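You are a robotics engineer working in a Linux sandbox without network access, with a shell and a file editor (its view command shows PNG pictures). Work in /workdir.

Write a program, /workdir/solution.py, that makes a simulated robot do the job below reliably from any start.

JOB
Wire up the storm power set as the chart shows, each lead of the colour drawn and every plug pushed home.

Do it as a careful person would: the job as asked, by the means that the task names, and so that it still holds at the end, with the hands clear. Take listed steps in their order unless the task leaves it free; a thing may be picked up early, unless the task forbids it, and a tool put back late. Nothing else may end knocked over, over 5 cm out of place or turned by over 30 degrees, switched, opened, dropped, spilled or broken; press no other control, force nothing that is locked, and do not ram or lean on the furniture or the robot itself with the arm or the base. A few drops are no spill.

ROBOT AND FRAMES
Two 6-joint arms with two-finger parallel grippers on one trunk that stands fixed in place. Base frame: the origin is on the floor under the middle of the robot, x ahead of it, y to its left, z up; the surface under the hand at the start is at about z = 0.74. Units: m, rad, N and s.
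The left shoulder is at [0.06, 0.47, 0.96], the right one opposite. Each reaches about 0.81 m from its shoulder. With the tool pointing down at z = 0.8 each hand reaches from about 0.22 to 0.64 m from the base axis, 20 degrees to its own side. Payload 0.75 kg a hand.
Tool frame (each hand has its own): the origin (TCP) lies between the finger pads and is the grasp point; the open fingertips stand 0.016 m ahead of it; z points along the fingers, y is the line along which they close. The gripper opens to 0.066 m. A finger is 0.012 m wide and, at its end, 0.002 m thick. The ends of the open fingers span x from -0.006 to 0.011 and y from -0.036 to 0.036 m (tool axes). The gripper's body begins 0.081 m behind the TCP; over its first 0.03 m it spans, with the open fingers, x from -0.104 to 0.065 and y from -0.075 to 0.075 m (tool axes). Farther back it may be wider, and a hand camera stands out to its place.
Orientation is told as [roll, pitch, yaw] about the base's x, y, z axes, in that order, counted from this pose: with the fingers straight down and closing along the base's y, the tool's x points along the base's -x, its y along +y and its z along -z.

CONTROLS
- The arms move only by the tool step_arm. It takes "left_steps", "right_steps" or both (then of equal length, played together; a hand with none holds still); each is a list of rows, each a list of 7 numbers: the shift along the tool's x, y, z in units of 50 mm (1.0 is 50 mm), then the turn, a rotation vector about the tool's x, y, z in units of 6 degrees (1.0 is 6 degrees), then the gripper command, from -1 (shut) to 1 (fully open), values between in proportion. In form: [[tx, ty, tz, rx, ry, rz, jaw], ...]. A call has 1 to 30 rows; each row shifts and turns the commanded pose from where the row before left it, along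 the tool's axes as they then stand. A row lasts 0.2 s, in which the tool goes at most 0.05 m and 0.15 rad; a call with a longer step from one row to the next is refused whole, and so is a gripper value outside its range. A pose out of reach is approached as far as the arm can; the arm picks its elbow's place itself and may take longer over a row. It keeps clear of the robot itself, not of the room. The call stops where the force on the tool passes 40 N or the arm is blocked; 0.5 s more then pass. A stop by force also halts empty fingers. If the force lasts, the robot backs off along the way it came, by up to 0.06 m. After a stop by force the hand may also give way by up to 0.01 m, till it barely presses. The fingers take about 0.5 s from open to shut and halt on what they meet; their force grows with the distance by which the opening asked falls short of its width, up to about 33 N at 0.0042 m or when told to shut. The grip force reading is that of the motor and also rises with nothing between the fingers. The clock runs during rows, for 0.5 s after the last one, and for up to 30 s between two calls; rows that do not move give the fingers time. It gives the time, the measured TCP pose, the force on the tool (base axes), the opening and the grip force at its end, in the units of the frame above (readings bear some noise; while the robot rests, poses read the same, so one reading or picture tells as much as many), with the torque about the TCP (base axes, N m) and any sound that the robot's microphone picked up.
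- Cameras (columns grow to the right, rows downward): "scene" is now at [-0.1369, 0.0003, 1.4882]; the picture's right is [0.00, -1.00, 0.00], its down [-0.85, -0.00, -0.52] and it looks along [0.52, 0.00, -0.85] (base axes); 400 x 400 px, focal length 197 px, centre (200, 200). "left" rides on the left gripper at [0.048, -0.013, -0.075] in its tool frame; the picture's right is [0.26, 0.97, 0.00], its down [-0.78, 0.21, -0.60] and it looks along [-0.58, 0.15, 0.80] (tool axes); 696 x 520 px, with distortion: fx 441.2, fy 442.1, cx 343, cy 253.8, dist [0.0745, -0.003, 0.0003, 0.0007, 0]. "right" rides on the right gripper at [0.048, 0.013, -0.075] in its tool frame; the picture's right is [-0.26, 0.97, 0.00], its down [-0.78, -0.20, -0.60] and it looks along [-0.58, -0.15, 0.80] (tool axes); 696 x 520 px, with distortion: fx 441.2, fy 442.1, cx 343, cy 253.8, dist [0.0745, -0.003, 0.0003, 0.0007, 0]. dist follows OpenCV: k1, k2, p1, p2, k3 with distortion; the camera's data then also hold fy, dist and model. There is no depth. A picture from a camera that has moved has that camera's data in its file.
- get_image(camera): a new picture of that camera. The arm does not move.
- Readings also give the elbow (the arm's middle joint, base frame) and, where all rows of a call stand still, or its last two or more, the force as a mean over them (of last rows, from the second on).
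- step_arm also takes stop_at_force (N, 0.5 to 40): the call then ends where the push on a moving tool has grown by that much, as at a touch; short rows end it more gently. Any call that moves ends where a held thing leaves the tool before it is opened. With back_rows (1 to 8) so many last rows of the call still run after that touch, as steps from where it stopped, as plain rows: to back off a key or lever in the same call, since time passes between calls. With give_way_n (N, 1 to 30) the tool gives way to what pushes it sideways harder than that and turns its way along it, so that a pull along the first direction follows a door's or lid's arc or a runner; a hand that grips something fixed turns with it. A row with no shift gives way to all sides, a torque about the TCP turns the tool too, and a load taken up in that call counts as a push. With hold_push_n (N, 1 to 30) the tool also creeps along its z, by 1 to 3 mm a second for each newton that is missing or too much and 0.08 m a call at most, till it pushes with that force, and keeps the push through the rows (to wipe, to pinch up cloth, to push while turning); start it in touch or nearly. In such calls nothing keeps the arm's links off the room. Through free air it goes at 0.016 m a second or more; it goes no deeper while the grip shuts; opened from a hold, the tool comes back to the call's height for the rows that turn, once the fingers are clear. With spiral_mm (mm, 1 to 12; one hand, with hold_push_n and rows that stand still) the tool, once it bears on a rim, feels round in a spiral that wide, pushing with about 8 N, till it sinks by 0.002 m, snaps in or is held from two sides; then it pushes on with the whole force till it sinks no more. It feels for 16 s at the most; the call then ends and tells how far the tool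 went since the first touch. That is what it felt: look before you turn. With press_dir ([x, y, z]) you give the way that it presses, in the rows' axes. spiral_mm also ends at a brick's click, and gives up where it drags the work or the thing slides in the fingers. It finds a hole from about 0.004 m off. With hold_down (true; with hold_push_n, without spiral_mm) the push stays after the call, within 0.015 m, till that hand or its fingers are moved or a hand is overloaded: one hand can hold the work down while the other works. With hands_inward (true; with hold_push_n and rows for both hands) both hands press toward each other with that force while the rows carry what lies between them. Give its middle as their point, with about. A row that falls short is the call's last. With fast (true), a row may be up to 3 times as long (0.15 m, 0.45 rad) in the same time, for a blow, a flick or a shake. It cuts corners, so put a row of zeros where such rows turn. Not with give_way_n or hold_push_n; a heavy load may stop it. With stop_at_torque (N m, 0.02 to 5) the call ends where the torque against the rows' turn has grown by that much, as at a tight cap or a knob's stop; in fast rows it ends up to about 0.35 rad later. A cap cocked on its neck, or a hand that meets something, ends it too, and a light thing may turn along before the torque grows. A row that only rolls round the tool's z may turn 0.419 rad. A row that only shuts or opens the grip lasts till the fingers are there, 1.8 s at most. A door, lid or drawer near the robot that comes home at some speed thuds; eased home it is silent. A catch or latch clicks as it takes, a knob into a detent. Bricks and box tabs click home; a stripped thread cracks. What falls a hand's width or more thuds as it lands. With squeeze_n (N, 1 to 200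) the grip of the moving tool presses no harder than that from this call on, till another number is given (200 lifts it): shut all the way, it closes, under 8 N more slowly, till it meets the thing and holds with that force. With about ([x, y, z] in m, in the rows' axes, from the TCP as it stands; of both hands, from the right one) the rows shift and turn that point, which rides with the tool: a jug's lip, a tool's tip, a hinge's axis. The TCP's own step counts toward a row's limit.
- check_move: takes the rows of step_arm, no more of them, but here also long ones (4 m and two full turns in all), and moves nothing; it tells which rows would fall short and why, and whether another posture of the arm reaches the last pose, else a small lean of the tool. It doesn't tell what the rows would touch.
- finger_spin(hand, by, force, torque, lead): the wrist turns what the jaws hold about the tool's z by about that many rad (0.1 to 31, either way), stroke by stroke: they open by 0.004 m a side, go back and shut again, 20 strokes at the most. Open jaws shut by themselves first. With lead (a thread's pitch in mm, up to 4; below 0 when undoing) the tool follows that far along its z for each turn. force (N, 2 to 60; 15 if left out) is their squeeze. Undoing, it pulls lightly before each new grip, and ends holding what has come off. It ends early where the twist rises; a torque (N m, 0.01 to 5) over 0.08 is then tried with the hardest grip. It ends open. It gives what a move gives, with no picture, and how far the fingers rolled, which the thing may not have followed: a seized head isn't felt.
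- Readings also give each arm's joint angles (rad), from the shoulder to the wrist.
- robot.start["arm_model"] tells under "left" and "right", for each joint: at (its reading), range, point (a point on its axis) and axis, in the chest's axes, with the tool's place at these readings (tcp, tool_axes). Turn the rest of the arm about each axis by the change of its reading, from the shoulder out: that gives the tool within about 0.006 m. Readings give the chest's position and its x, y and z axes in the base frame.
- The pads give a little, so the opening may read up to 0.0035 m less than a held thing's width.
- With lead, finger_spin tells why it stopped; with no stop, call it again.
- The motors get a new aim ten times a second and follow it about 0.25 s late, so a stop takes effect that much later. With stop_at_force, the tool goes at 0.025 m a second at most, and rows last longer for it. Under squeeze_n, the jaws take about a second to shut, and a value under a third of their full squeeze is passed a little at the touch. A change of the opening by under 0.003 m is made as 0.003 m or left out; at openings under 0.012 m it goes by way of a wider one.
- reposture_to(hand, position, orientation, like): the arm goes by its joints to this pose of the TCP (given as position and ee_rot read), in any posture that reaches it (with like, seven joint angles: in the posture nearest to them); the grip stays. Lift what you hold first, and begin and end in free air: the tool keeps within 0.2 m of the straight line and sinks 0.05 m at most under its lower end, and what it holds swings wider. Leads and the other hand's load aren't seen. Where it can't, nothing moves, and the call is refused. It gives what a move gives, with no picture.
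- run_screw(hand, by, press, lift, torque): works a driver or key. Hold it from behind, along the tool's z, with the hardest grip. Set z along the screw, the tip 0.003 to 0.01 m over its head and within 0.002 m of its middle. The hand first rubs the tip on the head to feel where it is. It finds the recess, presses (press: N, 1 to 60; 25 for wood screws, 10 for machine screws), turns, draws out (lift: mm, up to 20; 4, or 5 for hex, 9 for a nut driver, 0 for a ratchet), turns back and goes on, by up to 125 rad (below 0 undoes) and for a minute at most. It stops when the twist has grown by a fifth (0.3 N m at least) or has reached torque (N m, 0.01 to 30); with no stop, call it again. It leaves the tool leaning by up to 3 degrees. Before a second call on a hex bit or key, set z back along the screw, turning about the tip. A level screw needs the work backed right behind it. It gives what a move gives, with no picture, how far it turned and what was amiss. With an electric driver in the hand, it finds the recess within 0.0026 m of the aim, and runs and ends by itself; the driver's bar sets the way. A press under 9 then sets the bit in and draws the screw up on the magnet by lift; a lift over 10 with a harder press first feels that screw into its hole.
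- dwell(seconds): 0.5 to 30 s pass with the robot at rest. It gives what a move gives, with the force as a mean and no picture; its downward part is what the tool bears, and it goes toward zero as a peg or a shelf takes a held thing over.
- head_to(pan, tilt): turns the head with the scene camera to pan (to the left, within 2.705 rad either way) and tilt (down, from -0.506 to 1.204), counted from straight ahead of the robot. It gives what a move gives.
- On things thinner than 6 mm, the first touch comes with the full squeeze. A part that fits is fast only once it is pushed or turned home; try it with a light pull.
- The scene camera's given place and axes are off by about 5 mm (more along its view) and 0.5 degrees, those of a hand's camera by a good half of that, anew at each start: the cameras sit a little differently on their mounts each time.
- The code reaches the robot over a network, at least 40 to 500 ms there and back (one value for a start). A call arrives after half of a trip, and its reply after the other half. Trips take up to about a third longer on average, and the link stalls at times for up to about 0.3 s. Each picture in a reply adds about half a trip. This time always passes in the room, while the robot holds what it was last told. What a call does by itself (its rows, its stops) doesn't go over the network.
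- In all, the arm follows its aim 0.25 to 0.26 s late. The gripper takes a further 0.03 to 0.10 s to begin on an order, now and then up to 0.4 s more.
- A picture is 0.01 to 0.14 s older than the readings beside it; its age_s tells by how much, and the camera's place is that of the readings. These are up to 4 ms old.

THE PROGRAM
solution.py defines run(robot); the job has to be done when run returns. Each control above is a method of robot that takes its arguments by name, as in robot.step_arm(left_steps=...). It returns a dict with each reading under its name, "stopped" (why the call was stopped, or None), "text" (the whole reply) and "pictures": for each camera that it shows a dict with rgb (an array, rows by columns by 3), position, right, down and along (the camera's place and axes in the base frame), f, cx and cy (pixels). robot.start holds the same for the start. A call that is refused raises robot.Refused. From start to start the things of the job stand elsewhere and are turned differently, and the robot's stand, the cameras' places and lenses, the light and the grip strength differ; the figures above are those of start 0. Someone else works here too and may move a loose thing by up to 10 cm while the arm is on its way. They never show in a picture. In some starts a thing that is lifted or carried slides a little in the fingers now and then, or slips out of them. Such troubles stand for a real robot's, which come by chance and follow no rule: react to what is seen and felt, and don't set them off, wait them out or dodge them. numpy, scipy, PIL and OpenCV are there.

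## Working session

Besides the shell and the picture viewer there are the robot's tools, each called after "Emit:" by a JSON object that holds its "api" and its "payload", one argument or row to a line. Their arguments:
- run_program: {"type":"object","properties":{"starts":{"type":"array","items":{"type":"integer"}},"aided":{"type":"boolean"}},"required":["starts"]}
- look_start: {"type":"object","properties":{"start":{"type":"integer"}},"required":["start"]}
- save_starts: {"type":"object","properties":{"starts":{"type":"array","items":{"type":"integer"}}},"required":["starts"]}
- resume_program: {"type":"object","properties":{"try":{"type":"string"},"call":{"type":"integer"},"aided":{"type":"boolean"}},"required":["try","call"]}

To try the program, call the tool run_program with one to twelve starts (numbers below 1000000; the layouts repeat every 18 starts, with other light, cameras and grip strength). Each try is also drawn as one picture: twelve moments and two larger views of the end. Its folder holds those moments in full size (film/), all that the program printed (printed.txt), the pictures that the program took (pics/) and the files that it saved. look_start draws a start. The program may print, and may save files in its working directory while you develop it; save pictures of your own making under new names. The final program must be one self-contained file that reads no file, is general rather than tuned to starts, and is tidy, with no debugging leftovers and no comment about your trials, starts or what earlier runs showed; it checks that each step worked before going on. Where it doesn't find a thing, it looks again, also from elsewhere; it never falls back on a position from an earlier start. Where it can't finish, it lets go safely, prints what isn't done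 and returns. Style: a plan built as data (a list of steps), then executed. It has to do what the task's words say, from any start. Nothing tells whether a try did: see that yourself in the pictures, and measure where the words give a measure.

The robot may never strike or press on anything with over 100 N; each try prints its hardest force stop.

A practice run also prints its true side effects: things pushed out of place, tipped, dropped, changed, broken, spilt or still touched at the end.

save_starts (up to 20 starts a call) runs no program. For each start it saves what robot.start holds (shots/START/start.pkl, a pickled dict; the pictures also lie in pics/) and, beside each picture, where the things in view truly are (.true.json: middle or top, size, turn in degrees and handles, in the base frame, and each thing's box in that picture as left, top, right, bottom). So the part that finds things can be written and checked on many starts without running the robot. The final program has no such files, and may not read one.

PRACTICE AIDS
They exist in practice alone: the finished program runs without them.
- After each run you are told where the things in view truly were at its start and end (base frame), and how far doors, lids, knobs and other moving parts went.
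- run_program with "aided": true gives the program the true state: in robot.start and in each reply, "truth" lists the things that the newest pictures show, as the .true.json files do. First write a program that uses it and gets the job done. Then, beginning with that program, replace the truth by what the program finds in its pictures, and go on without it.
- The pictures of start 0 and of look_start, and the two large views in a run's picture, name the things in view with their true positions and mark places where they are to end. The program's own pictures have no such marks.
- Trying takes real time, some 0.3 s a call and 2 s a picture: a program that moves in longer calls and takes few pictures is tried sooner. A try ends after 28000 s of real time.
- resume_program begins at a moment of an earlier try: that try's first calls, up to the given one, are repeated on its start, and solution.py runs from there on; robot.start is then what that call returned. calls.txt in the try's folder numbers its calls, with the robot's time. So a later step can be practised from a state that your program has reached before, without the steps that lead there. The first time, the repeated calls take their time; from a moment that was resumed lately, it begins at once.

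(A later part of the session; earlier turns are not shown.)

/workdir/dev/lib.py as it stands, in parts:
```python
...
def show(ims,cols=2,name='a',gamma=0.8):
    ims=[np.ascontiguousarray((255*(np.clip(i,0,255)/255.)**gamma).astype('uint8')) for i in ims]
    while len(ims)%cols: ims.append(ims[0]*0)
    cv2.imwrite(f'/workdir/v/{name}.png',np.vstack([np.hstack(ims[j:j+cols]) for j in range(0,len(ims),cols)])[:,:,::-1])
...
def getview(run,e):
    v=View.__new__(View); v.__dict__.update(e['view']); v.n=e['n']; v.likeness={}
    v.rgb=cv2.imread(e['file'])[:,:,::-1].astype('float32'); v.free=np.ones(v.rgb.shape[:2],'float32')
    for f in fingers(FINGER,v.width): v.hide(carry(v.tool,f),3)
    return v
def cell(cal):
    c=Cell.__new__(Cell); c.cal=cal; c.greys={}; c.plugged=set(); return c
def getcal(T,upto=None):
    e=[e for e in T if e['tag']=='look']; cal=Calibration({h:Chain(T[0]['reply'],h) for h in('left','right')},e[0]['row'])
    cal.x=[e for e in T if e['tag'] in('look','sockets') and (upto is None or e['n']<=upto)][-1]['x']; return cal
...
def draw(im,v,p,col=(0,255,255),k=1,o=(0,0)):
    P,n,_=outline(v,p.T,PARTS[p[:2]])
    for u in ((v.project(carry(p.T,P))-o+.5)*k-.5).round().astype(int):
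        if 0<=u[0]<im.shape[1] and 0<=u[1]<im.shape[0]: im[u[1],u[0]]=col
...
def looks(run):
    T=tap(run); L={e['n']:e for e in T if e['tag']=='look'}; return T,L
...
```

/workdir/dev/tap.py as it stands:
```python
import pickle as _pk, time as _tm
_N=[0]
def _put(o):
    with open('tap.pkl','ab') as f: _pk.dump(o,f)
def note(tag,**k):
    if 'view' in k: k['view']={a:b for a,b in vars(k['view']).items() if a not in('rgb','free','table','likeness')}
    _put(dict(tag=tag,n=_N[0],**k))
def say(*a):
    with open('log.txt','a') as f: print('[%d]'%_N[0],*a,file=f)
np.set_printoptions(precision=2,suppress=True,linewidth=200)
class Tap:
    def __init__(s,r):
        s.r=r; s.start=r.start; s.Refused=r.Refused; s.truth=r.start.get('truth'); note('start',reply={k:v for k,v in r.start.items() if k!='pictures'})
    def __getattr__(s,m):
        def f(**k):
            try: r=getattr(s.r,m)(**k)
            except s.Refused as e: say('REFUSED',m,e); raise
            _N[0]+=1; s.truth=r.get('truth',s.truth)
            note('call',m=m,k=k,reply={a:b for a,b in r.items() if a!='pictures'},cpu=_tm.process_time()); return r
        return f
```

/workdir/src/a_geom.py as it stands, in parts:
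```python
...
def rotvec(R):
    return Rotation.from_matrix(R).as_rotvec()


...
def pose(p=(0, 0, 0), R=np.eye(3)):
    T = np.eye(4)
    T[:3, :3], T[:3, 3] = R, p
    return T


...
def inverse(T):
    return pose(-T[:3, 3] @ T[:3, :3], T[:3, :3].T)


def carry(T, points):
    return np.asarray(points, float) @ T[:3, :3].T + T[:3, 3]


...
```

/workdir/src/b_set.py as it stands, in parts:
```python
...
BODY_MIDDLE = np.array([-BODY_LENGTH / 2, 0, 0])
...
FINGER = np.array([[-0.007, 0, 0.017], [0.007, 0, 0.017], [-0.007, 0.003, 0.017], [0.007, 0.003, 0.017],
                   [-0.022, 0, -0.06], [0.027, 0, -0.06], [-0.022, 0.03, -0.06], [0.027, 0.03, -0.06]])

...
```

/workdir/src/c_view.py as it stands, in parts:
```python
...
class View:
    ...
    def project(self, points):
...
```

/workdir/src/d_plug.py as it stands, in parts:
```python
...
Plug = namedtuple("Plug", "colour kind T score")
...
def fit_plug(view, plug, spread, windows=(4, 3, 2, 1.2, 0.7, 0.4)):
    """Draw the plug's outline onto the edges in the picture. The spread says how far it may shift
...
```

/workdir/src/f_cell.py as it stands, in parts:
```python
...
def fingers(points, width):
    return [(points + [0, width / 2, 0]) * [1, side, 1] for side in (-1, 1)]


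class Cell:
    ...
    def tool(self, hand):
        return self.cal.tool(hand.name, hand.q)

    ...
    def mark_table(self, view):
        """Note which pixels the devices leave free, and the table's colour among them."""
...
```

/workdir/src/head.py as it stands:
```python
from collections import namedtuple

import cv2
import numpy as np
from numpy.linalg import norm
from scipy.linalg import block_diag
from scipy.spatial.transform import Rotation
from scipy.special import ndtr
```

View /workdir/v/a.png

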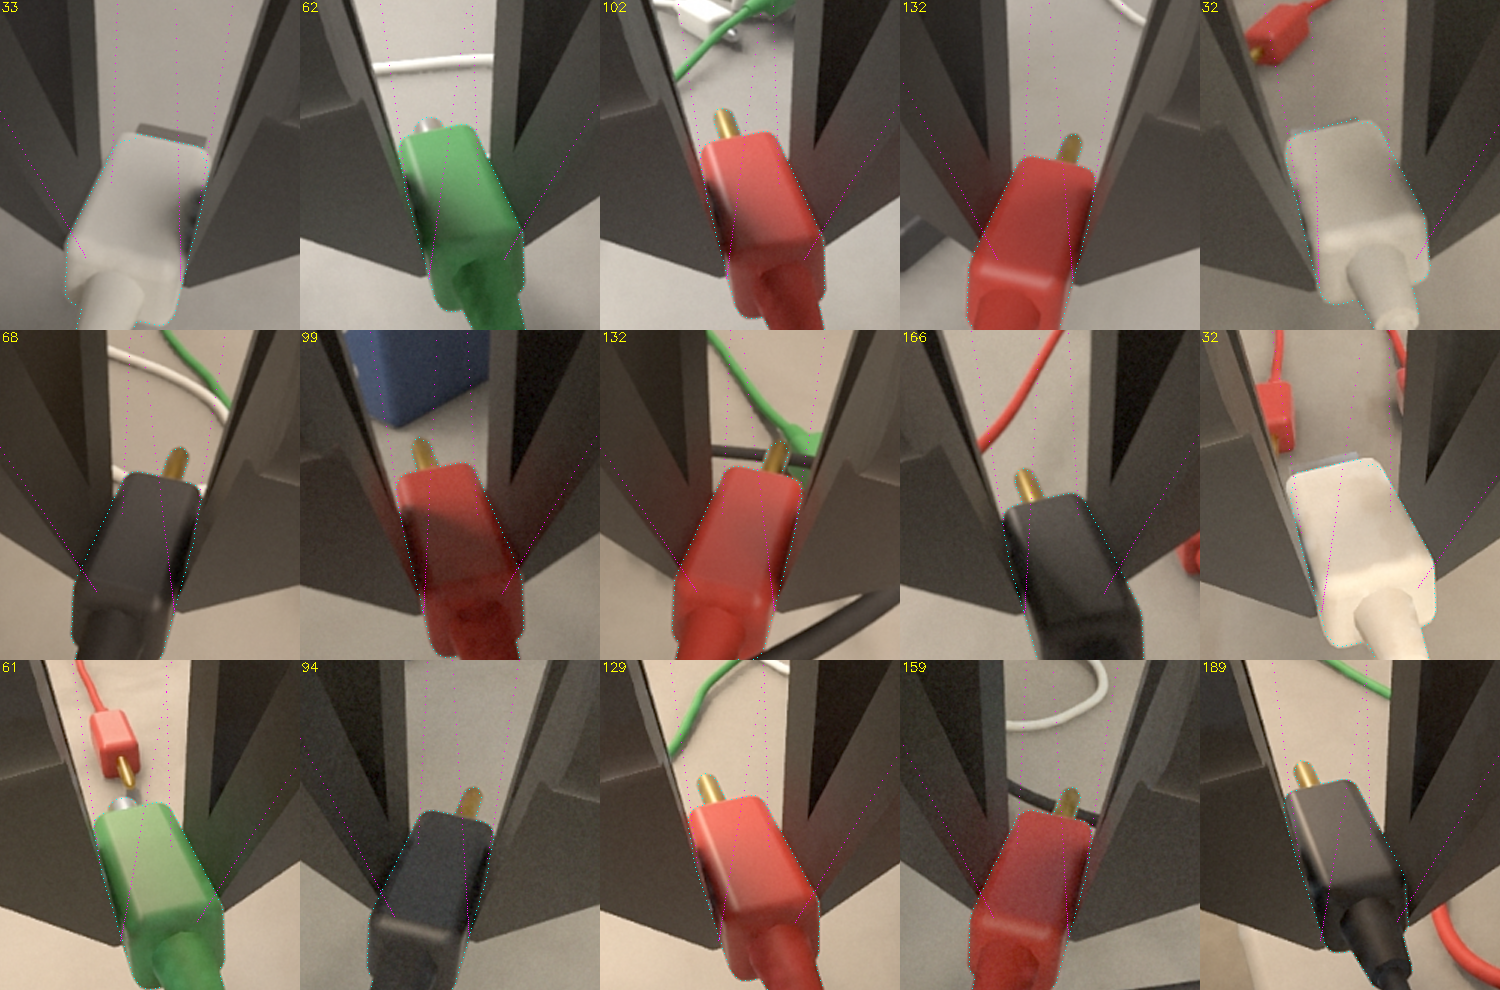

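```bash
cd /workdir/dev; cat > t32.py <<'E'
from lib import *
ims=[]
for run in ('011_start1','011_start12'):
    T,L=looks(run)
    for n in ((28,62,102) if run=='011_start1' else (27,124,94)):
        v=getview(run,L[n]); im=v.rgb.copy()
        F=np.array(eval(sys.argv[1]))*1e-3 if len(sys.argv)>1 else FINGER
        for fg in fingers(F,v.width):
            for i,c in enumerate([(255,0,0),(0,255,0),(0,128,255),(255,255,0)]):
                for u in v.project(carry(v.tool,np.linspace(fg[i],fg[i+4],90))).round().astype(int):
                    if 0<=u[0]<696 and 0<=u[1]<520: im[u[1],u[0]]=c
        ims.append(im[::-1,::-1][:400,98:598] if v.width<.03 else cv2.resize(im[::-1,::-1],(500,400),interpolation=cv2.INTER_AREA))
show(ims,3,gamma=.6)
E
rm -f ../v/a.png; python3 t32.py
```

```text
(no output)
```

View /workdir/v/a.png

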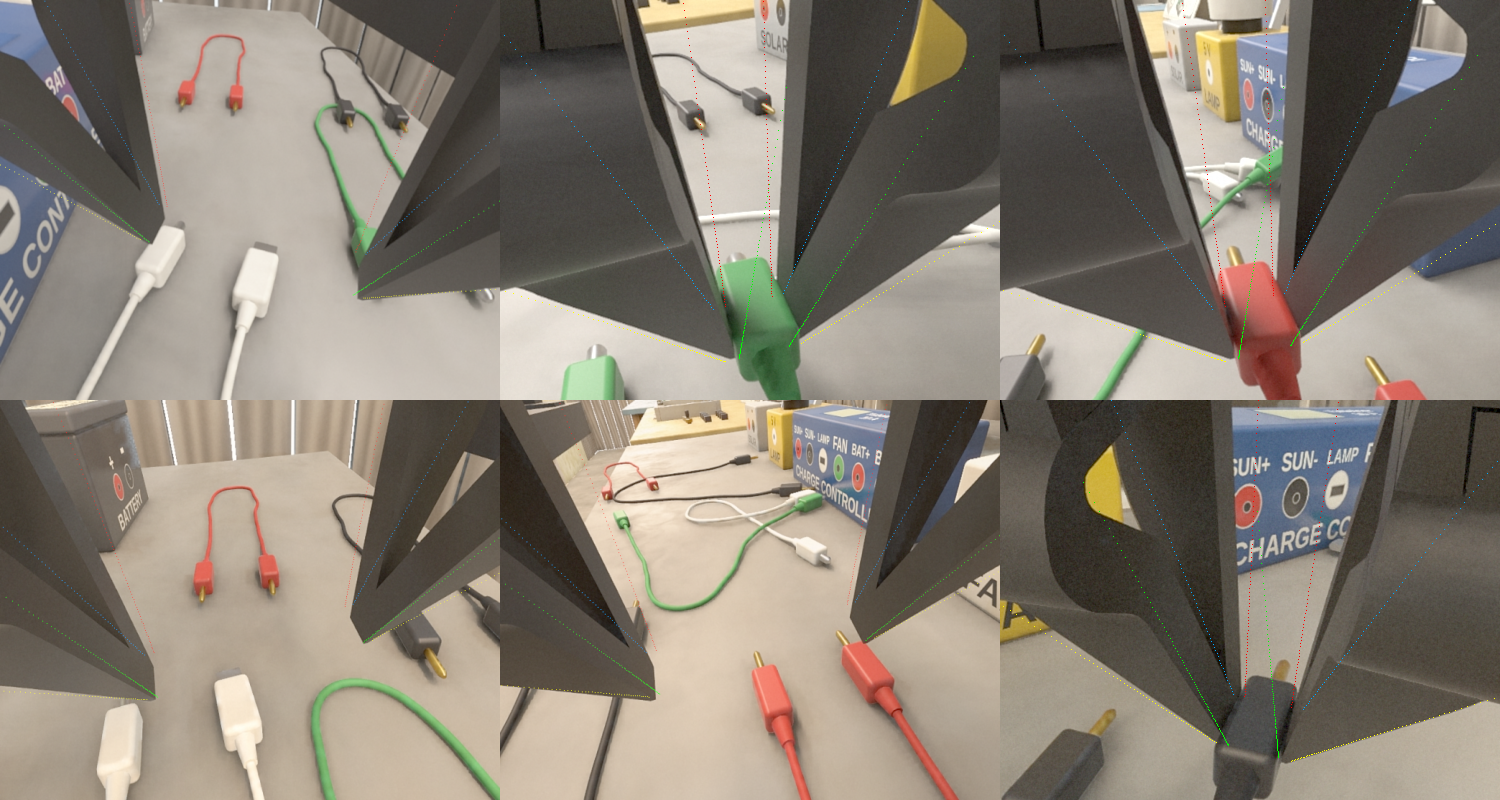

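```bash
cd /workdir; sed -i 's/\[-0.022, 0, -0.06\], \[0.027, 0, -0.06\]/[-0.022, 0.005, -0.06], [0.027, 0.005, -0.06]/' src/b_set.py; cd dev; cat > t33.py <<'E'
from lib import *
ims=[]
for run in ('011_start1','011_start8','011_start12'):
    T,L=looks(run); cal=getcal(T); c=cell(cal); g=None
    for e in T:
        if e['tag']!='held' or e['held'][0]!='white' or e['what'] not in('lift','s30','s15'): continue
        v=getview(run,L[e['n']]); c.mark_table(v); v.free[:]=1
        if g is None: g=Plug(*e['guess'])
        G=g._replace(T=v.tool@g.T)
        F=[fit_plug(v,G._replace(T=G.T@pose([0,a,b])),[0.003,0.003,0.003,0.05,0.12,0.04]) for a in(-.003,0,.003) for b in(-.003,0,.003)]
        f=max(F,key=lambda f:f.score); d=inverse(G.T@pose(BODY_MIDDLE))@f.T@pose(BODY_MIDDLE)
        print(run,e['n'],v.hand,'%.2f'%f.score,d[:3,3]*1e3,np.degrees(rotvec(d[:3,:3])))
        c0=v.project(carry(f.T,[-0.022,0,0])); k=1.9; o=c0-np.array([166,220])/k
        im=cv2.warpAffine(v.rgb,np.array([[k,0,(.5-o[0])*k-.5],[0,k,(.5-o[1])*k-.5]]),(332,440),flags=cv2.INTER_CUBIC); im=(im-v.grey*0.45)/v.grey*200; draw(im,v,f,k=k,o=o,col=(255,0,0)); ims.append(im[::-1,::-1])
show([ims[i] for i in (0,1,3,4,5,6,7,8)],4,gamma=1)
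E
rm -f ../v/a.png; python3 t33.py
```

```text
011_start1 33 left 0.70 [-2.09 -0.73 -2.56] [0.58 5.49 0.73]
011_start1 36 left 0.00 [-3.55 -0.9  -0.08] [ 0.93 -5.8  -1.09]
011_start1 38 left 0.00 [-2.82 -0.7  -1.59] [-0.91 -2.92 -1.49]
011_start8 32 right 0.70 [ 1.21  0.53 -0.78] [-3.16  3.75 -0.3 ]
011_start8 35 right 0.00 [ 1.87  1.5  -0.77] [-0.84  1.39 -0.33]
011_start8 37 right 0.03 [-6.66  1.02  8.12] [-2.38  8.96  3.22]
011_start12 32 right 0.75 [-0.25  0.17 -2.15] [-2.42  2.07 -0.84]
011_start12 35 right 0.72 [-1.8   1.07 -0.83] [ 0.71 -0.89  0.07]
011_start12 37 right 0.83 [-1.79  0.56 -1.29] [ 1.17 -2.07  0.42]
```

View /workdir/v/a.png

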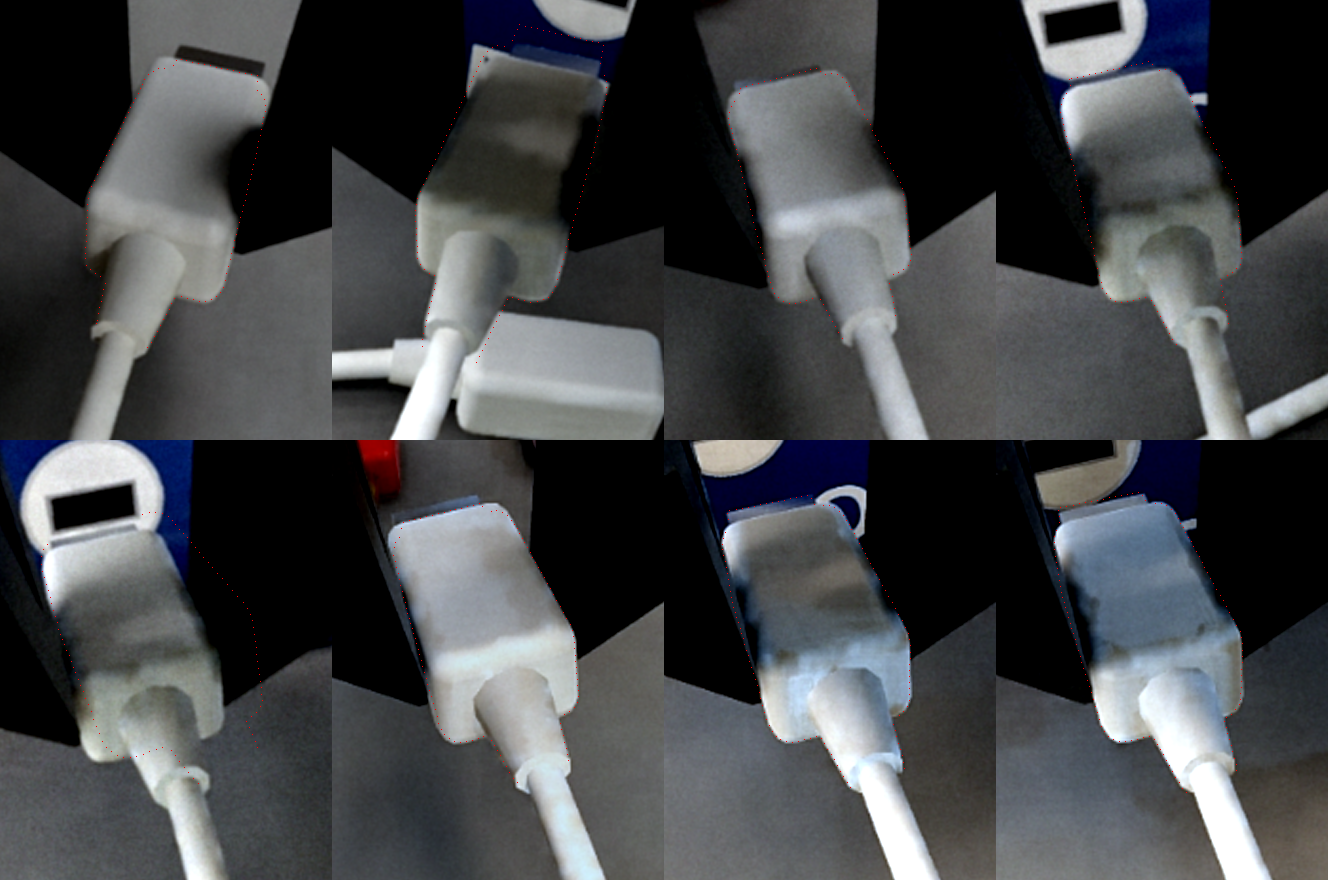

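```bash
cd /workdir && ls . src dev runs && cat dev/build.sh && cat src/a_geom.py src/b_set.py src/c_view.py
```

```text
.:
__pycache__
dev
pics
runs
shots
solution.py
src
start0
v

dev:
build.sh
disc.py
discs.pkl
e1.py
e2.py
e3.py
e4.py
geo.py
hdr.py
kin.py
layouts.pkl
lib.py
mont.py
t1.py
t10.py
t11.py
t12.py
t13.py
t14.py
t15.py
t16.py
t17.py
t18.py
t19.py
t2.py
t20.py
t21.py
t22.py
t23.py
t24.py
t25.py
t26.py
t27.py
t28.py
t29.py
t3.py
t30.py
t31.py
t32.py
t33.py
t4.py
t5.py
t6.py
t7.py
t8.py
t9.py
tap.py

runs:
002_start0
003_start0
003_start13
003_start6
004_start0
005_start0
006_start0
006_start20
006_start40
007_start0
007_start14
007_start4
007_start7
008_start0
008_start4
008_start7
009_start0
009_start4
009_start7
010_start0
010_start1
010_start2
010_start3
010_start4
010_start5
010_start6
010_start7
010_start8
011_start1
011_start12
011_start8
012_start8
013_start1
014_start1
015_start1
016_start1
017_start12
018_start8
019_start8

src:
a_geom.py
b_set.py
c_view.py
d_plug.py
e_hand.py
f_cell.py
g_grasp.py
head.py
#!/bin/bash
# build.sh [experiment file]: development build; build.sh final: tidy build
cd /workdir
if [ "$1" = final ]; then cat src/head.py src/[a-z]_*.py | grep -v '#D$' > solution.py
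elif [ -n "$1" ]; then cat src/head.py dev/tap.py src/[a-y]_*.py $1 > solution.py
else cat src/head.py dev/tap.py src/[a-z]_*.py > solution.py; fi
python3 -m py_compile solution.py && wc -l solution.py
# ---------------------------------------------------------------- rigid poses (4 x 4)

def rot(vector):
    return cv2.Rodrigues(np.asarray(vector, float))[0]


def rotvec(R):
    return Rotation.from_matrix(R).as_rotvec()


def cross(a, b):
    return np.array([a[1] * b[2] - a[2] * b[1], a[2] * b[0] - a[0] * b[2], a[0] * b[1] - a[1] * b[0]])


def pose(p=(0, 0, 0), R=np.eye(3)):
    T = np.eye(4)
    T[:3, :3], T[:3, 3] = R, p
    return T


def nudge(x):
    """Pose from a shift and a rotation vector."""
    return pose(x[:3], rot(x[3:6]))


def turned(roll=0.0, pitch=0.0, yaw=0.0):
    return rot([0, 0, yaw]) @ rot([0, pitch, 0]) @ rot([roll, 0, 0])


def inverse(T):
    return pose(-T[:3, 3] @ T[:3, :3], T[:3, :3].T)


def carry(T, points):
    return np.asarray(points, float) @ T[:3, :3].T + T[:3, 3]


def shifted(T, by):
    return pose(T[:3, 3] + by, T[:3, :3])


def gap(A, B):
    """Shift and rotation vector, in base axes, that take B to A."""
    return np.r_[A[:3, 3] - B[:3, 3], rotvec(A[:3, :3] @ B[:3, :3].T)]


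def blend(A, B, part):
    d = gap(B, A) * part
    return pose(A[:3, 3] + d[:3], rot(d[3:]) @ A[:3, :3])


def squared_up(M):
    u, _, vt = np.linalg.svd(M)
    return u @ vt


def wrap(angle):
    return (angle + np.pi) % (2 * np.pi) - np.pi


def heading(T):
    return np.arctan2(T[1, 0], T[0, 0])


DOWN = np.diag([-1.0, 1.0, -1.0])


def tool_pose(p, tilt=0.0, yaw=0.0, roll=0.0):
    """Fingers down, their tips swung by tilt toward yaw, the hand leaning sideways by roll."""
    return pose(p, turned(roll, 0, yaw) @ rot([0, -tilt, 0]) @ DOWN)


# ---------------------------------------------------------------- kinematics

JOINTS = [0, 1, 3, 4, 5, 6]


class Chain:
    """One arm's joints: waist, shoulder, elbow and a wrist whose three axes meet."""

    def __init__(self, start, hand):
        model = start["arm_model"][hand]
        chest = pose(start["chest position"], squared_up(np.array(start["chest axes"]).T))
        self.zero = np.array(model["at"], float)[JOINTS]
        self.limits = np.array(model["range"], float)[JOINTS]
        self.points = carry(chest, model["point"])[JOINTS]
        axes = np.array(model["axis"], float)[JOINTS] @ chest[:3, :3].T
        self.axes = axes / np.linalg.norm(axes, axis=1, keepdims=True)
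        self.tool = chest @ pose(model["tcp"], squared_up(np.array(model["tool_axes"]).T))
        self.wrist = carry(inverse(self.tool), self.points[4])

    def forward(self, q, jacobian=False):
        R, t, points, axes = np.eye(3), np.zeros(3), [], []
        for point, axis, angle in zip(self.points, self.axes, q - self.zero):
            points.append(R @ point + t)
            axes.append(R @ axis)
            R = R @ rot(axis * angle)
            t = points[-1] - R @ point
        T = pose(t, R) @ self.tool
        if not jacobian:
            return T
        return T, np.vstack([cross(np.transpose(axes), (T[:3, 3] - points).T), np.transpose(axes)])

    def refine(self, T, q, rounds=4, damping=1e-7):
        """Joint angles near q that give the pose T."""
        weight = np.array([1, 1, 1, 0.2, 0.2, 0.2])
        for _ in range(rounds):
            now, J = self.forward(q, True)
            J = J * weight[:, None]
            q = q + np.linalg.solve(J.T @ J + damping * np.eye(6), J.T @ (gap(T, now) * weight))
        return q

    def solve(self, T):
        """Joint angles for T with the elbow up and the wrist bent down; None out of reach."""
        def angle(axis, a, b):
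            return np.arctan2(axis @ cross(a, b), a @ b - (a @ axis) * (b @ axis))

        a, (_, shoulder, elbow, _, wrist, _) = self.axes, self.points
        upper, fore, goal = elbow - shoulder, wrist - elbow, carry(T, self.wrist) - shoulder
        cosine = (goal @ goal - upper @ upper - fore @ fore) / (2 * norm(upper) * norm(fore))
        if abs(cosine) > 0.995:
            return None
        d = np.zeros(6)
        d[0] = angle(a[0], wrist - shoulder, goal)
        d[2] = np.arccos(cosine) - angle(a[2], upper, fore)
        d[1] = angle(a[1], upper + rot(a[2] * d[2]) @ fore, rot(-a[0] * d[0]) @ goal)
        rest = (rot(a[0] * d[0]) @ rot(a[1] * d[1]) @ rot(a[2] * d[2])).T @ T[:3, :3] @ self.tool[:3, :3].T
        last = rest @ a[5]
        d[3] = angle(a[3], a[5], last)
        d[4] = angle(a[4], a[5], rot(-a[3] * d[3]) @ last)
        d[5] = angle(a[5], a[4], (rot(a[3] * d[3]) @ rot(a[4] * d[4])).T @ rest @ a[4])
        return wrap(self.zero + d)

    def margin(self, q):
        return min(np.min(q - self.limits[:, 0]), np.min(self.limits[:, 1] - q))


# ---------------------------------------------------------------- the power set

# Row axes: origin amid the controller's sockets, x into the devices, y to the left, z up.
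Socket = namedtuple("Socket", "device y colour kind")
SOCKETS = {
    "solar +": Socket("solar", 0.405, "red", "banana"),
    "solar -": Socket("solar", 0.365, "black", "banana"),
    "lamp": Socket("lamp", 0.215, "white", "barrel"),
    "SUN+": Socket("controller", 0.10, "red", "banana"),
    "SUN-": Socket("controller", 0.06, "black", "banana"),
    "LAMP": Socket("controller", 0.02, "white", "usb"),
    "FAN": Socket("controller", -0.02, "green", "barrel"),
    "BAT+": Socket("controller", -0.06, "red", "banana"),
    "BAT-": Socket("controller", -0.10, "black", "banana"),
    "fan": Socket("fan", -0.215, "green", "barrel"),
    "battery +": Socket("battery", -0.365, "red", "banana"),
    "battery -": Socket("battery", -0.405, "black", "banana"),
}
SOCKET_HEIGHT = 0.04
TABLE_Z = 0.74
TABLE_SPAN = (-0.33, 0.06), (-0.62, 0.62)
PAINT = {"red": (200, 40, 35), "black": (35, 35, 35), "white": (215, 215, 210), "green": (55, 150, 65),
         "solar": (160, 162, 158), "lamp": (195, 150, 20), "controller": (40, 65, 115),
         "fan": (205, 200, 195), "battery": (45, 45, 48), "hole": (15, 15, 15)}

# Plug axes: origin amid the body's front face, x along the pin, z up.
Kind = namedtuple("Kind", "half_width pin_length pin_half_width pin_half_height")
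KINDS = {"banana": Kind(0.0065, 0.016, 0.002, 0.002), "barrel": Kind(0.0065, 0.010, 0.00275, 0.00275),
         "usb": Kind(0.008, 0.009, 0.006, 0.00225)}
BODY_LENGTH, HALF_HEIGHT = 0.028, 0.0065
BODY_MIDDLE = np.array([-BODY_LENGTH / 2, 0, 0])

# One finger (tool axes, y counted from its pad).
FINGER = np.array([[-0.007, 0, 0.017], [0.007, 0, 0.017], [-0.007, 0.003, 0.017], [0.007, 0.003, 0.017],
                   [-0.022, 0.005, -0.06], [0.027, 0.005, -0.06], [-0.022, 0.03, -0.06], [0.027, 0.03, -0.06]])

# Boxes round the devices: x from, to, y from, to, top (row axes).
DEVICES = np.array([
    [0, 0.045, 0.333, 0.437, 0.034], [0.085, 0.25, 0.28, 0.49, 0.19],
    [0, 0.07, 0.173, 0.257, 0.033], [0.002, 0.07, 0.195, 0.235, 0.13], [0.012, 0.06, 0.181, 0.249, 0.13],
    [0, 0.06, -0.124, 0.124, 0.039], [0.1, 0.35, -0.35, 0.35, 0.36],
    [0, 0.07, -0.257, -0.173, 0.033], [0.016, 0.06, -0.277, -0.153, 0.145], [0.016, 0.06, -0.26, -0.17, 0.17],
    [-0.001, 0.065, -0.462, -0.309, 0.064]])

# Boxes round the gripper's rail, wrist, cameras and camera arm: from, to along the tool's x, y, z.
HAND_BOXES = [
    [-0.03, 0.03, -0.075, 0.075, -0.105, -0.078], [-0.035, 0.035, -0.035, 0.035, -0.23, -0.105],
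    [0.03, 0.065, -0.03, 0.03, -0.1, -0.072], [-0.104, -0.06, -0.025, 0.025, -0.14, -0.099],
    [-0.115, -0.104, -0.025, 0.025, -0.143, -0.12], [-0.06, -0.035, -0.025, 0.025, -0.135, -0.105]]


# ---------------------------------------------------------------- pictures

class View:
    """One picture with its lens; T is the camera's pose in the base frame."""

    def __init__(self, picture):
        self.rgb = np.asarray(picture["rgb"], np.float32)
        self.size = np.array(self.rgb.shape[1::-1])
        self.f = np.array([picture["f"], picture.get("fy", picture["f"])])
        self.centre = np.array([picture["cx"], picture["cy"]])
        self.dist = np.array(picture.get("dist", np.zeros(5)), float)
        axes = np.array([picture["right"], picture["down"], picture["along"]], float).T
        self.T = self.read = pose(picture["position"], squared_up(axes))
        self.free, self.likeness = np.ones(self.rgb.shape[:2], np.float32), {}

    def project(self, points):
        c = (np.asarray(points, float) - self.T[:3, 3]) @ self.T[:3, :3]
        xy = c[..., :2] / np.maximum(c[..., 2:], 1e-3)
        x, y = xy[..., 0], xy[..., 1]
        r = np.minimum(x * x + y * y, 4)
        k1, k2, p1, p2, _ = self.dist
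        skew = np.stack([2 * p1 * x * y + p2 * (r + 2 * x * x), p1 * (r + 2 * y * y) + 2 * p2 * x * y], -1)
        return (xy * (1 + k1 * r + k2 * r * r)[..., None] + skew) * self.f + self.centre

    def rays(self, pixels):
        """Directions through the pixels, in base axes."""
        goal = (np.asarray(pixels, float) - self.centre) / self.f
        flat = cv2.undistortPoints(goal.reshape(-1, 1, 2), np.eye(3), self.dist).reshape(goal.shape)
        return np.concatenate([flat, np.ones_like(flat[..., :1])], -1) @ self.T[:3, :3].T

    def hull(self, points):
        """Mask of the convex body with these corners; what lies behind the lens is cut off."""
        depth = (points - self.T[:3, 3]) @ self.T[:3, 2] - 0.012
        i, j = np.nonzero(np.outer(depth > 0, depth <= 0))
        cuts = points[i] + (points[j] - points[i]) * (depth[i] / (depth[i] - depth[j]))[:, None]
        points = np.vstack([points[depth > 0], cuts])
        mask = np.zeros(self.rgb.shape[:2], np.uint8)
        if len(points) > 2:
            local = carry(inverse(self.T), points)
            ring = cv2.convexHull((local[:, :2] / local[:, 2:]).astype(np.float32))[:, 0]
            ring = np.linspace(ring, np.roll(ring, -1, 0), 16, axis=1).reshape(-1, 2)
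            outline = self.project(carry(self.T, np.c_[ring, np.ones(len(ring))]))
            cv2.fillPoly(mask, [outline.round().astype(np.int32)], 1)
        return mask

    def hide(self, points, margin):
        self.free = self.free * (1 - cv2.dilate(self.hull(points), disc(margin)))

    def sees(self, points):
        return sample(self.free, self.project(points)) > 0.9


def disc(radius):
    return cv2.getStructuringElement(cv2.MORPH_ELLIPSE, (2 * radius + 1, 2 * radius + 1))


def sample(image, pixels):
    """The image's values at any array of pixels; zero outside it."""
    flat = pixels.reshape(-1, 2).clip(-9, 9999).astype(np.float32)
    padded = np.vstack([flat, np.zeros((-len(flat) % 256, 2), np.float32)]).reshape(-1, 256, 2)
    values = cv2.remap(image, padded, None, cv2.INTER_LINEAR).reshape((-1,) + image.shape[2:])
    return values[:len(flat)].reshape(pixels.shape[:-1] + image.shape[2:])


def grid(*spans):
    return np.stack(np.meshgrid(*spans, indexing="ij"), -1)


# ---------------------------------------------------------------- sockets

def socket_zones(yz, kind, blur):
    """Shares of hole, coloured disc, white rims and device face at points of a socket's face."""
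    r = norm(yz, axis=-1)
    if kind == "usb":
        hole = np.maximum(abs(yz[..., 0]) - 0.0068, abs(yz[..., 1]) - 0.003)
    else:
        hole = r - (0.0025 if kind == "banana" else 0.00325)
    a, b, c, d = (ndtr(edge / blur) for edge in (hole, hole - 0.0005, r - 0.01056, r - 0.01157))
    return np.stack([1 - a, b - c, a - b + c - d, d], -1)


def spot_socket(view, socket, guess, reach):
    """Best match of the socket's look on the face within reach of the guess, with its score."""
    step, half = 0.0007, 19
    span = np.arange(-int(reach / step) - half, int(reach / step) + half + 1) * step
    yz = grid(span, span)
    pixels = view.project(carry(guess, np.concatenate([0 * yz[..., :1], yz], -1)))
    face = np.sqrt(cv2.GaussianBlur(sample(view.rgb, pixels), (0, 0), 0.7))
    inner = np.arange(-half, half + 1) * step
    paints = np.array([PAINT[name] for name in ("hole", socket.colour, "white", socket.device)])
    look = np.sqrt(socket_zones(grid(inner, inner), socket.kind, 0.0006) @ paints).astype(np.float32)
    score = cv2.matchTemplate(face, look, cv2.TM_CCOEFF_NORMED)
    i, j = np.unravel_index(score.argmax(), score.shape)
    return guess @ pose([0, span[i + half], span[j + half]]), score[i, j]


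def fit_socket(view, socket, guess, spread):
    """Fit the socket's rings to the pixels. Gives its pose, that pose's covariance (shift, pitch
    and yaw in its own axes) and the share of the picture's variance explained; None if unseen."""
    rim = view.project(carry(guess, grid([0], [-0.018, 0.018], [-0.018, 0.018]).reshape(-1, 3)))
    low, high = rim.min(0).astype(int).clip(0), np.minimum(rim.max(0).astype(int), view.size)
    if min(high - low) < 10:
        return None
    window = np.s_[low[1]:high[1], low[0]:high[0]]
    rays = view.rays(grid(np.arange(low[1], high[1]), np.arange(low[0], high[0]))[..., ::-1])

    def placed(x):
        return guess @ pose(x[:3], rot([0, x[3], x[4]]))

    def on_face(x, rays):
        T = placed(x)
        eye, along = carry(inverse(T), view.T[:3, 3]), rays @ T[:3, :3]
        return eye[1:] - along[..., 1:] * (eye[0] / along[..., :1])

    x, steps, spread = np.zeros(6), np.array([2e-5] * 3 + [1e-3] * 2 + [0.02]), np.r_[spread, 0.3]
    for smooth in (2.5, 1.2, 0, 0):
        r = norm(on_face(x, rays), axis=-1)
        used = (r < (0.015 if smooth > 2 else 0.013)) & (view.free[window] > 0.5)
        if used.sum() < 150:
            return None
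        pixel = np.maximum(np.hypot(*np.gradient(r))[used], 1e-5)
        seen = (cv2.GaussianBlur(view.rgb[window], (0, 0), smooth) if smooth else view.rgb[window])[used]
        weight, used_rays = np.ones(len(seen)), rays[used]

        def zones(x):
            return socket_zones(on_face(x, used_rays), socket.kind, pixel * np.hypot(smooth, 0.7 * np.exp(x[5])))

        for _ in range(3):
            B = zones(x)
            to_paints = np.linalg.solve((B.T * weight) @ B + 1e-3 * np.eye(4), B.T * weight)
            paints = to_paints @ seen
            error = seen - B @ paints
            J = np.stack([(zones(x + s) - B) @ paints / s.sum() for s in np.diag(steps)], -1).reshape(len(B), -1)
            J = (J - B @ (to_paints @ J)).reshape(-1, 3, 6)
            weight = 1 / (1 + (norm(error, axis=1) / 25) ** 2)
            Jw = (J * weight[:, None, None]).reshape(-1, 6) / 20 ** 2
            H = Jw.T @ J.reshape(-1, 6) + np.diag(spread ** -2)
            x = x + np.linalg.solve(H, Jw.T @ error.ravel() - x / spread ** 2)
    return placed(x), np.linalg.inv(H)[:5, :5], 1 - np.sum(error ** 2) / np.sum((seen - seen.mean(0)) ** 2)


def find_row(view):
    """Rough pose of the row of devices in the scene picture: the blue controller, with the yellow
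    lamp to its left. None if they don't show."""
    tint = view.rgb / (view.rgb.sum(-1, keepdims=True) + 30)
    tint = tint - np.median(tint, (0, 1))
    blue = ((tint[..., 2] - tint[..., 0]) / 0.2).clip(0, 1)
    yellow = ((tint[..., 1] - tint[..., 2]) / 0.2).clip(0, 1)
    across = np.linspace(-0.115, 0.115, 12)
    parts = [(blue, 1, grid([0.01, 0.03, 0.05], across, [0.035])),
             (blue, 1, grid([0], across, [-0.025, 0.025])),
             (blue, -1, grid([-0.02], across, [-SOCKET_HEIGHT])),
             (blue, -1, grid([0.02], [-0.155, 0.155], [-0.02, 0.02])),
             (yellow, 1, grid([0], SOCKETS["lamp"].y + np.array([-0.025, 0, 0.025]), [-0.02, 0.02]))]
    places = grid(np.arange(0.3, 0.75, 0.005), np.arange(-0.35, 0.35, 0.005), [TABLE_Z + SOCKET_HEIGHT]).reshape(-1, 3)
    score = sum(sign * np.mean([sample(image, view.project(places + p)) for p in points.reshape(-1, 3)], 0)
                for image, sign, points in parts)
    return pose(places[score.argmax()]) if score.max() > 1.2 else None


# ---------------------------------------------------------------- calibration

class Calibration:
    """Where the row stands, and how far each arm's joints and camera are from their readings,
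    fitted to all the sockets seen so far."""

    ROW = [0.03, 0.03, 0.003, 0.06]
    ARM = [0.015] * 3 + [0.05] * 3 + [0.003] * 3 + [0.006] * 3 + [0.004] + [0.002] * 3

    def __init__(self, chains, row):
        self.chains, self.first_row, self.sightings = chains, row, []
        self.spread = np.r_[self.ROW, self.ARM, self.ARM]
        self.x = np.zeros(len(self.spread))
        self.parts = {"left": np.s_[4:20], "right": np.s_[20:36]}

    def row(self, x=None):
        x = self.x if x is None else x
        return self.first_row @ pose(x[:3], turned(yaw=x[3]))

    def socket(self, name, x=None):
        return self.row(x) @ pose([0, SOCKETS[name].y, 0])

    def table(self):
        return self.row()[2, 3] - SOCKET_HEIGHT

    def tool(self, hand, q, x=None):
        """True pose of the tool at the joint readings q."""
        own = (self.x if x is None else x)[self.parts[hand]]
        return shifted(self.chains[hand].forward(q + own[:6]), own[13:16])

    def joints(self, hand, T):
        """Joint readings at which the tool truly has the pose T; None out of reach."""
        own = self.x[self.parts[hand]]
        q = self.chains[hand].solve(shifted(T, -own[13:16]))
        return None if q is None else q - own[:6]

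    def camera(self, hand, q, mount, x=None):
        return self.tool(hand, q, x) @ mount @ nudge((self.x if x is None else x)[self.parts[hand]][6:12])

    def add(self, view, found):
        """Take in the sockets found in a view: name -> (pose, covariance)."""
        seen = [(name, inverse(view.T) @ T, C + np.diag([3e-4, 2e-4, 2e-4, 0.005, 0.005]) ** 2)
                for name, (T, C) in found.items()]
        shared = np.vstack([self.sway(T, view) for T, _ in found.values()])
        noise = block_diag(*[C for _, _, C in seen]) + shared @ shared.T
        self.sightings.append((view.hand, view.q, view.mount, seen, np.linalg.inv(np.linalg.cholesky(noise))))
        for _ in range(3 if len(self.sightings) < 8 else 1):
            self.improve()

    @staticmethod
    def sway(T, view):
        """How the unmodelled play of the arm in one view shows in a socket's measured pose."""
        lever = (T[:3, 3] - view.tool[:3, 3]) @ T[:3, :3]
        J = np.eye(6)
        J[:3, 3:] = np.cross(np.eye(3), lever).T
        return J[[0, 1, 2, 4, 5]] * ([0.0007] * 3 + [0.005] * 3)

    def misfit(self, sighting, x):
        hand, q, mount, seen, whiten = sighting
        camera, errors = self.camera(hand, q, mount, x), []
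        for name, T, _ in seen:
            T = inverse(self.socket(name, x)) @ camera @ shifted(T, T[:3, 3] * x[self.parts[hand]][12])
            errors += [*T[:3, 3], -T[2, 0], T[1, 0]]
        return whiten @ errors

    def improve(self):
        H, g = np.diag(self.spread ** -2), self.x / self.spread ** 2
        for sighting in self.sightings:
            error = self.misfit(sighting, self.x)
            J = np.zeros((len(error), len(self.x)))
            for i in np.r_[0:4, self.parts[sighting[0]]]:
                J[:, i] = (self.misfit(sighting, self.x + 1e-5 * np.eye(len(self.x))[i]) - error) / 1e-5
            weight = 1 / (1 + np.mean(error ** 2) / 9) if len(self.sightings) > 4 else 1
            H, g = H + weight * J.T @ J, g + weight * J.T @ error
        self.x = self.x - np.linalg.solve(H, g)
```

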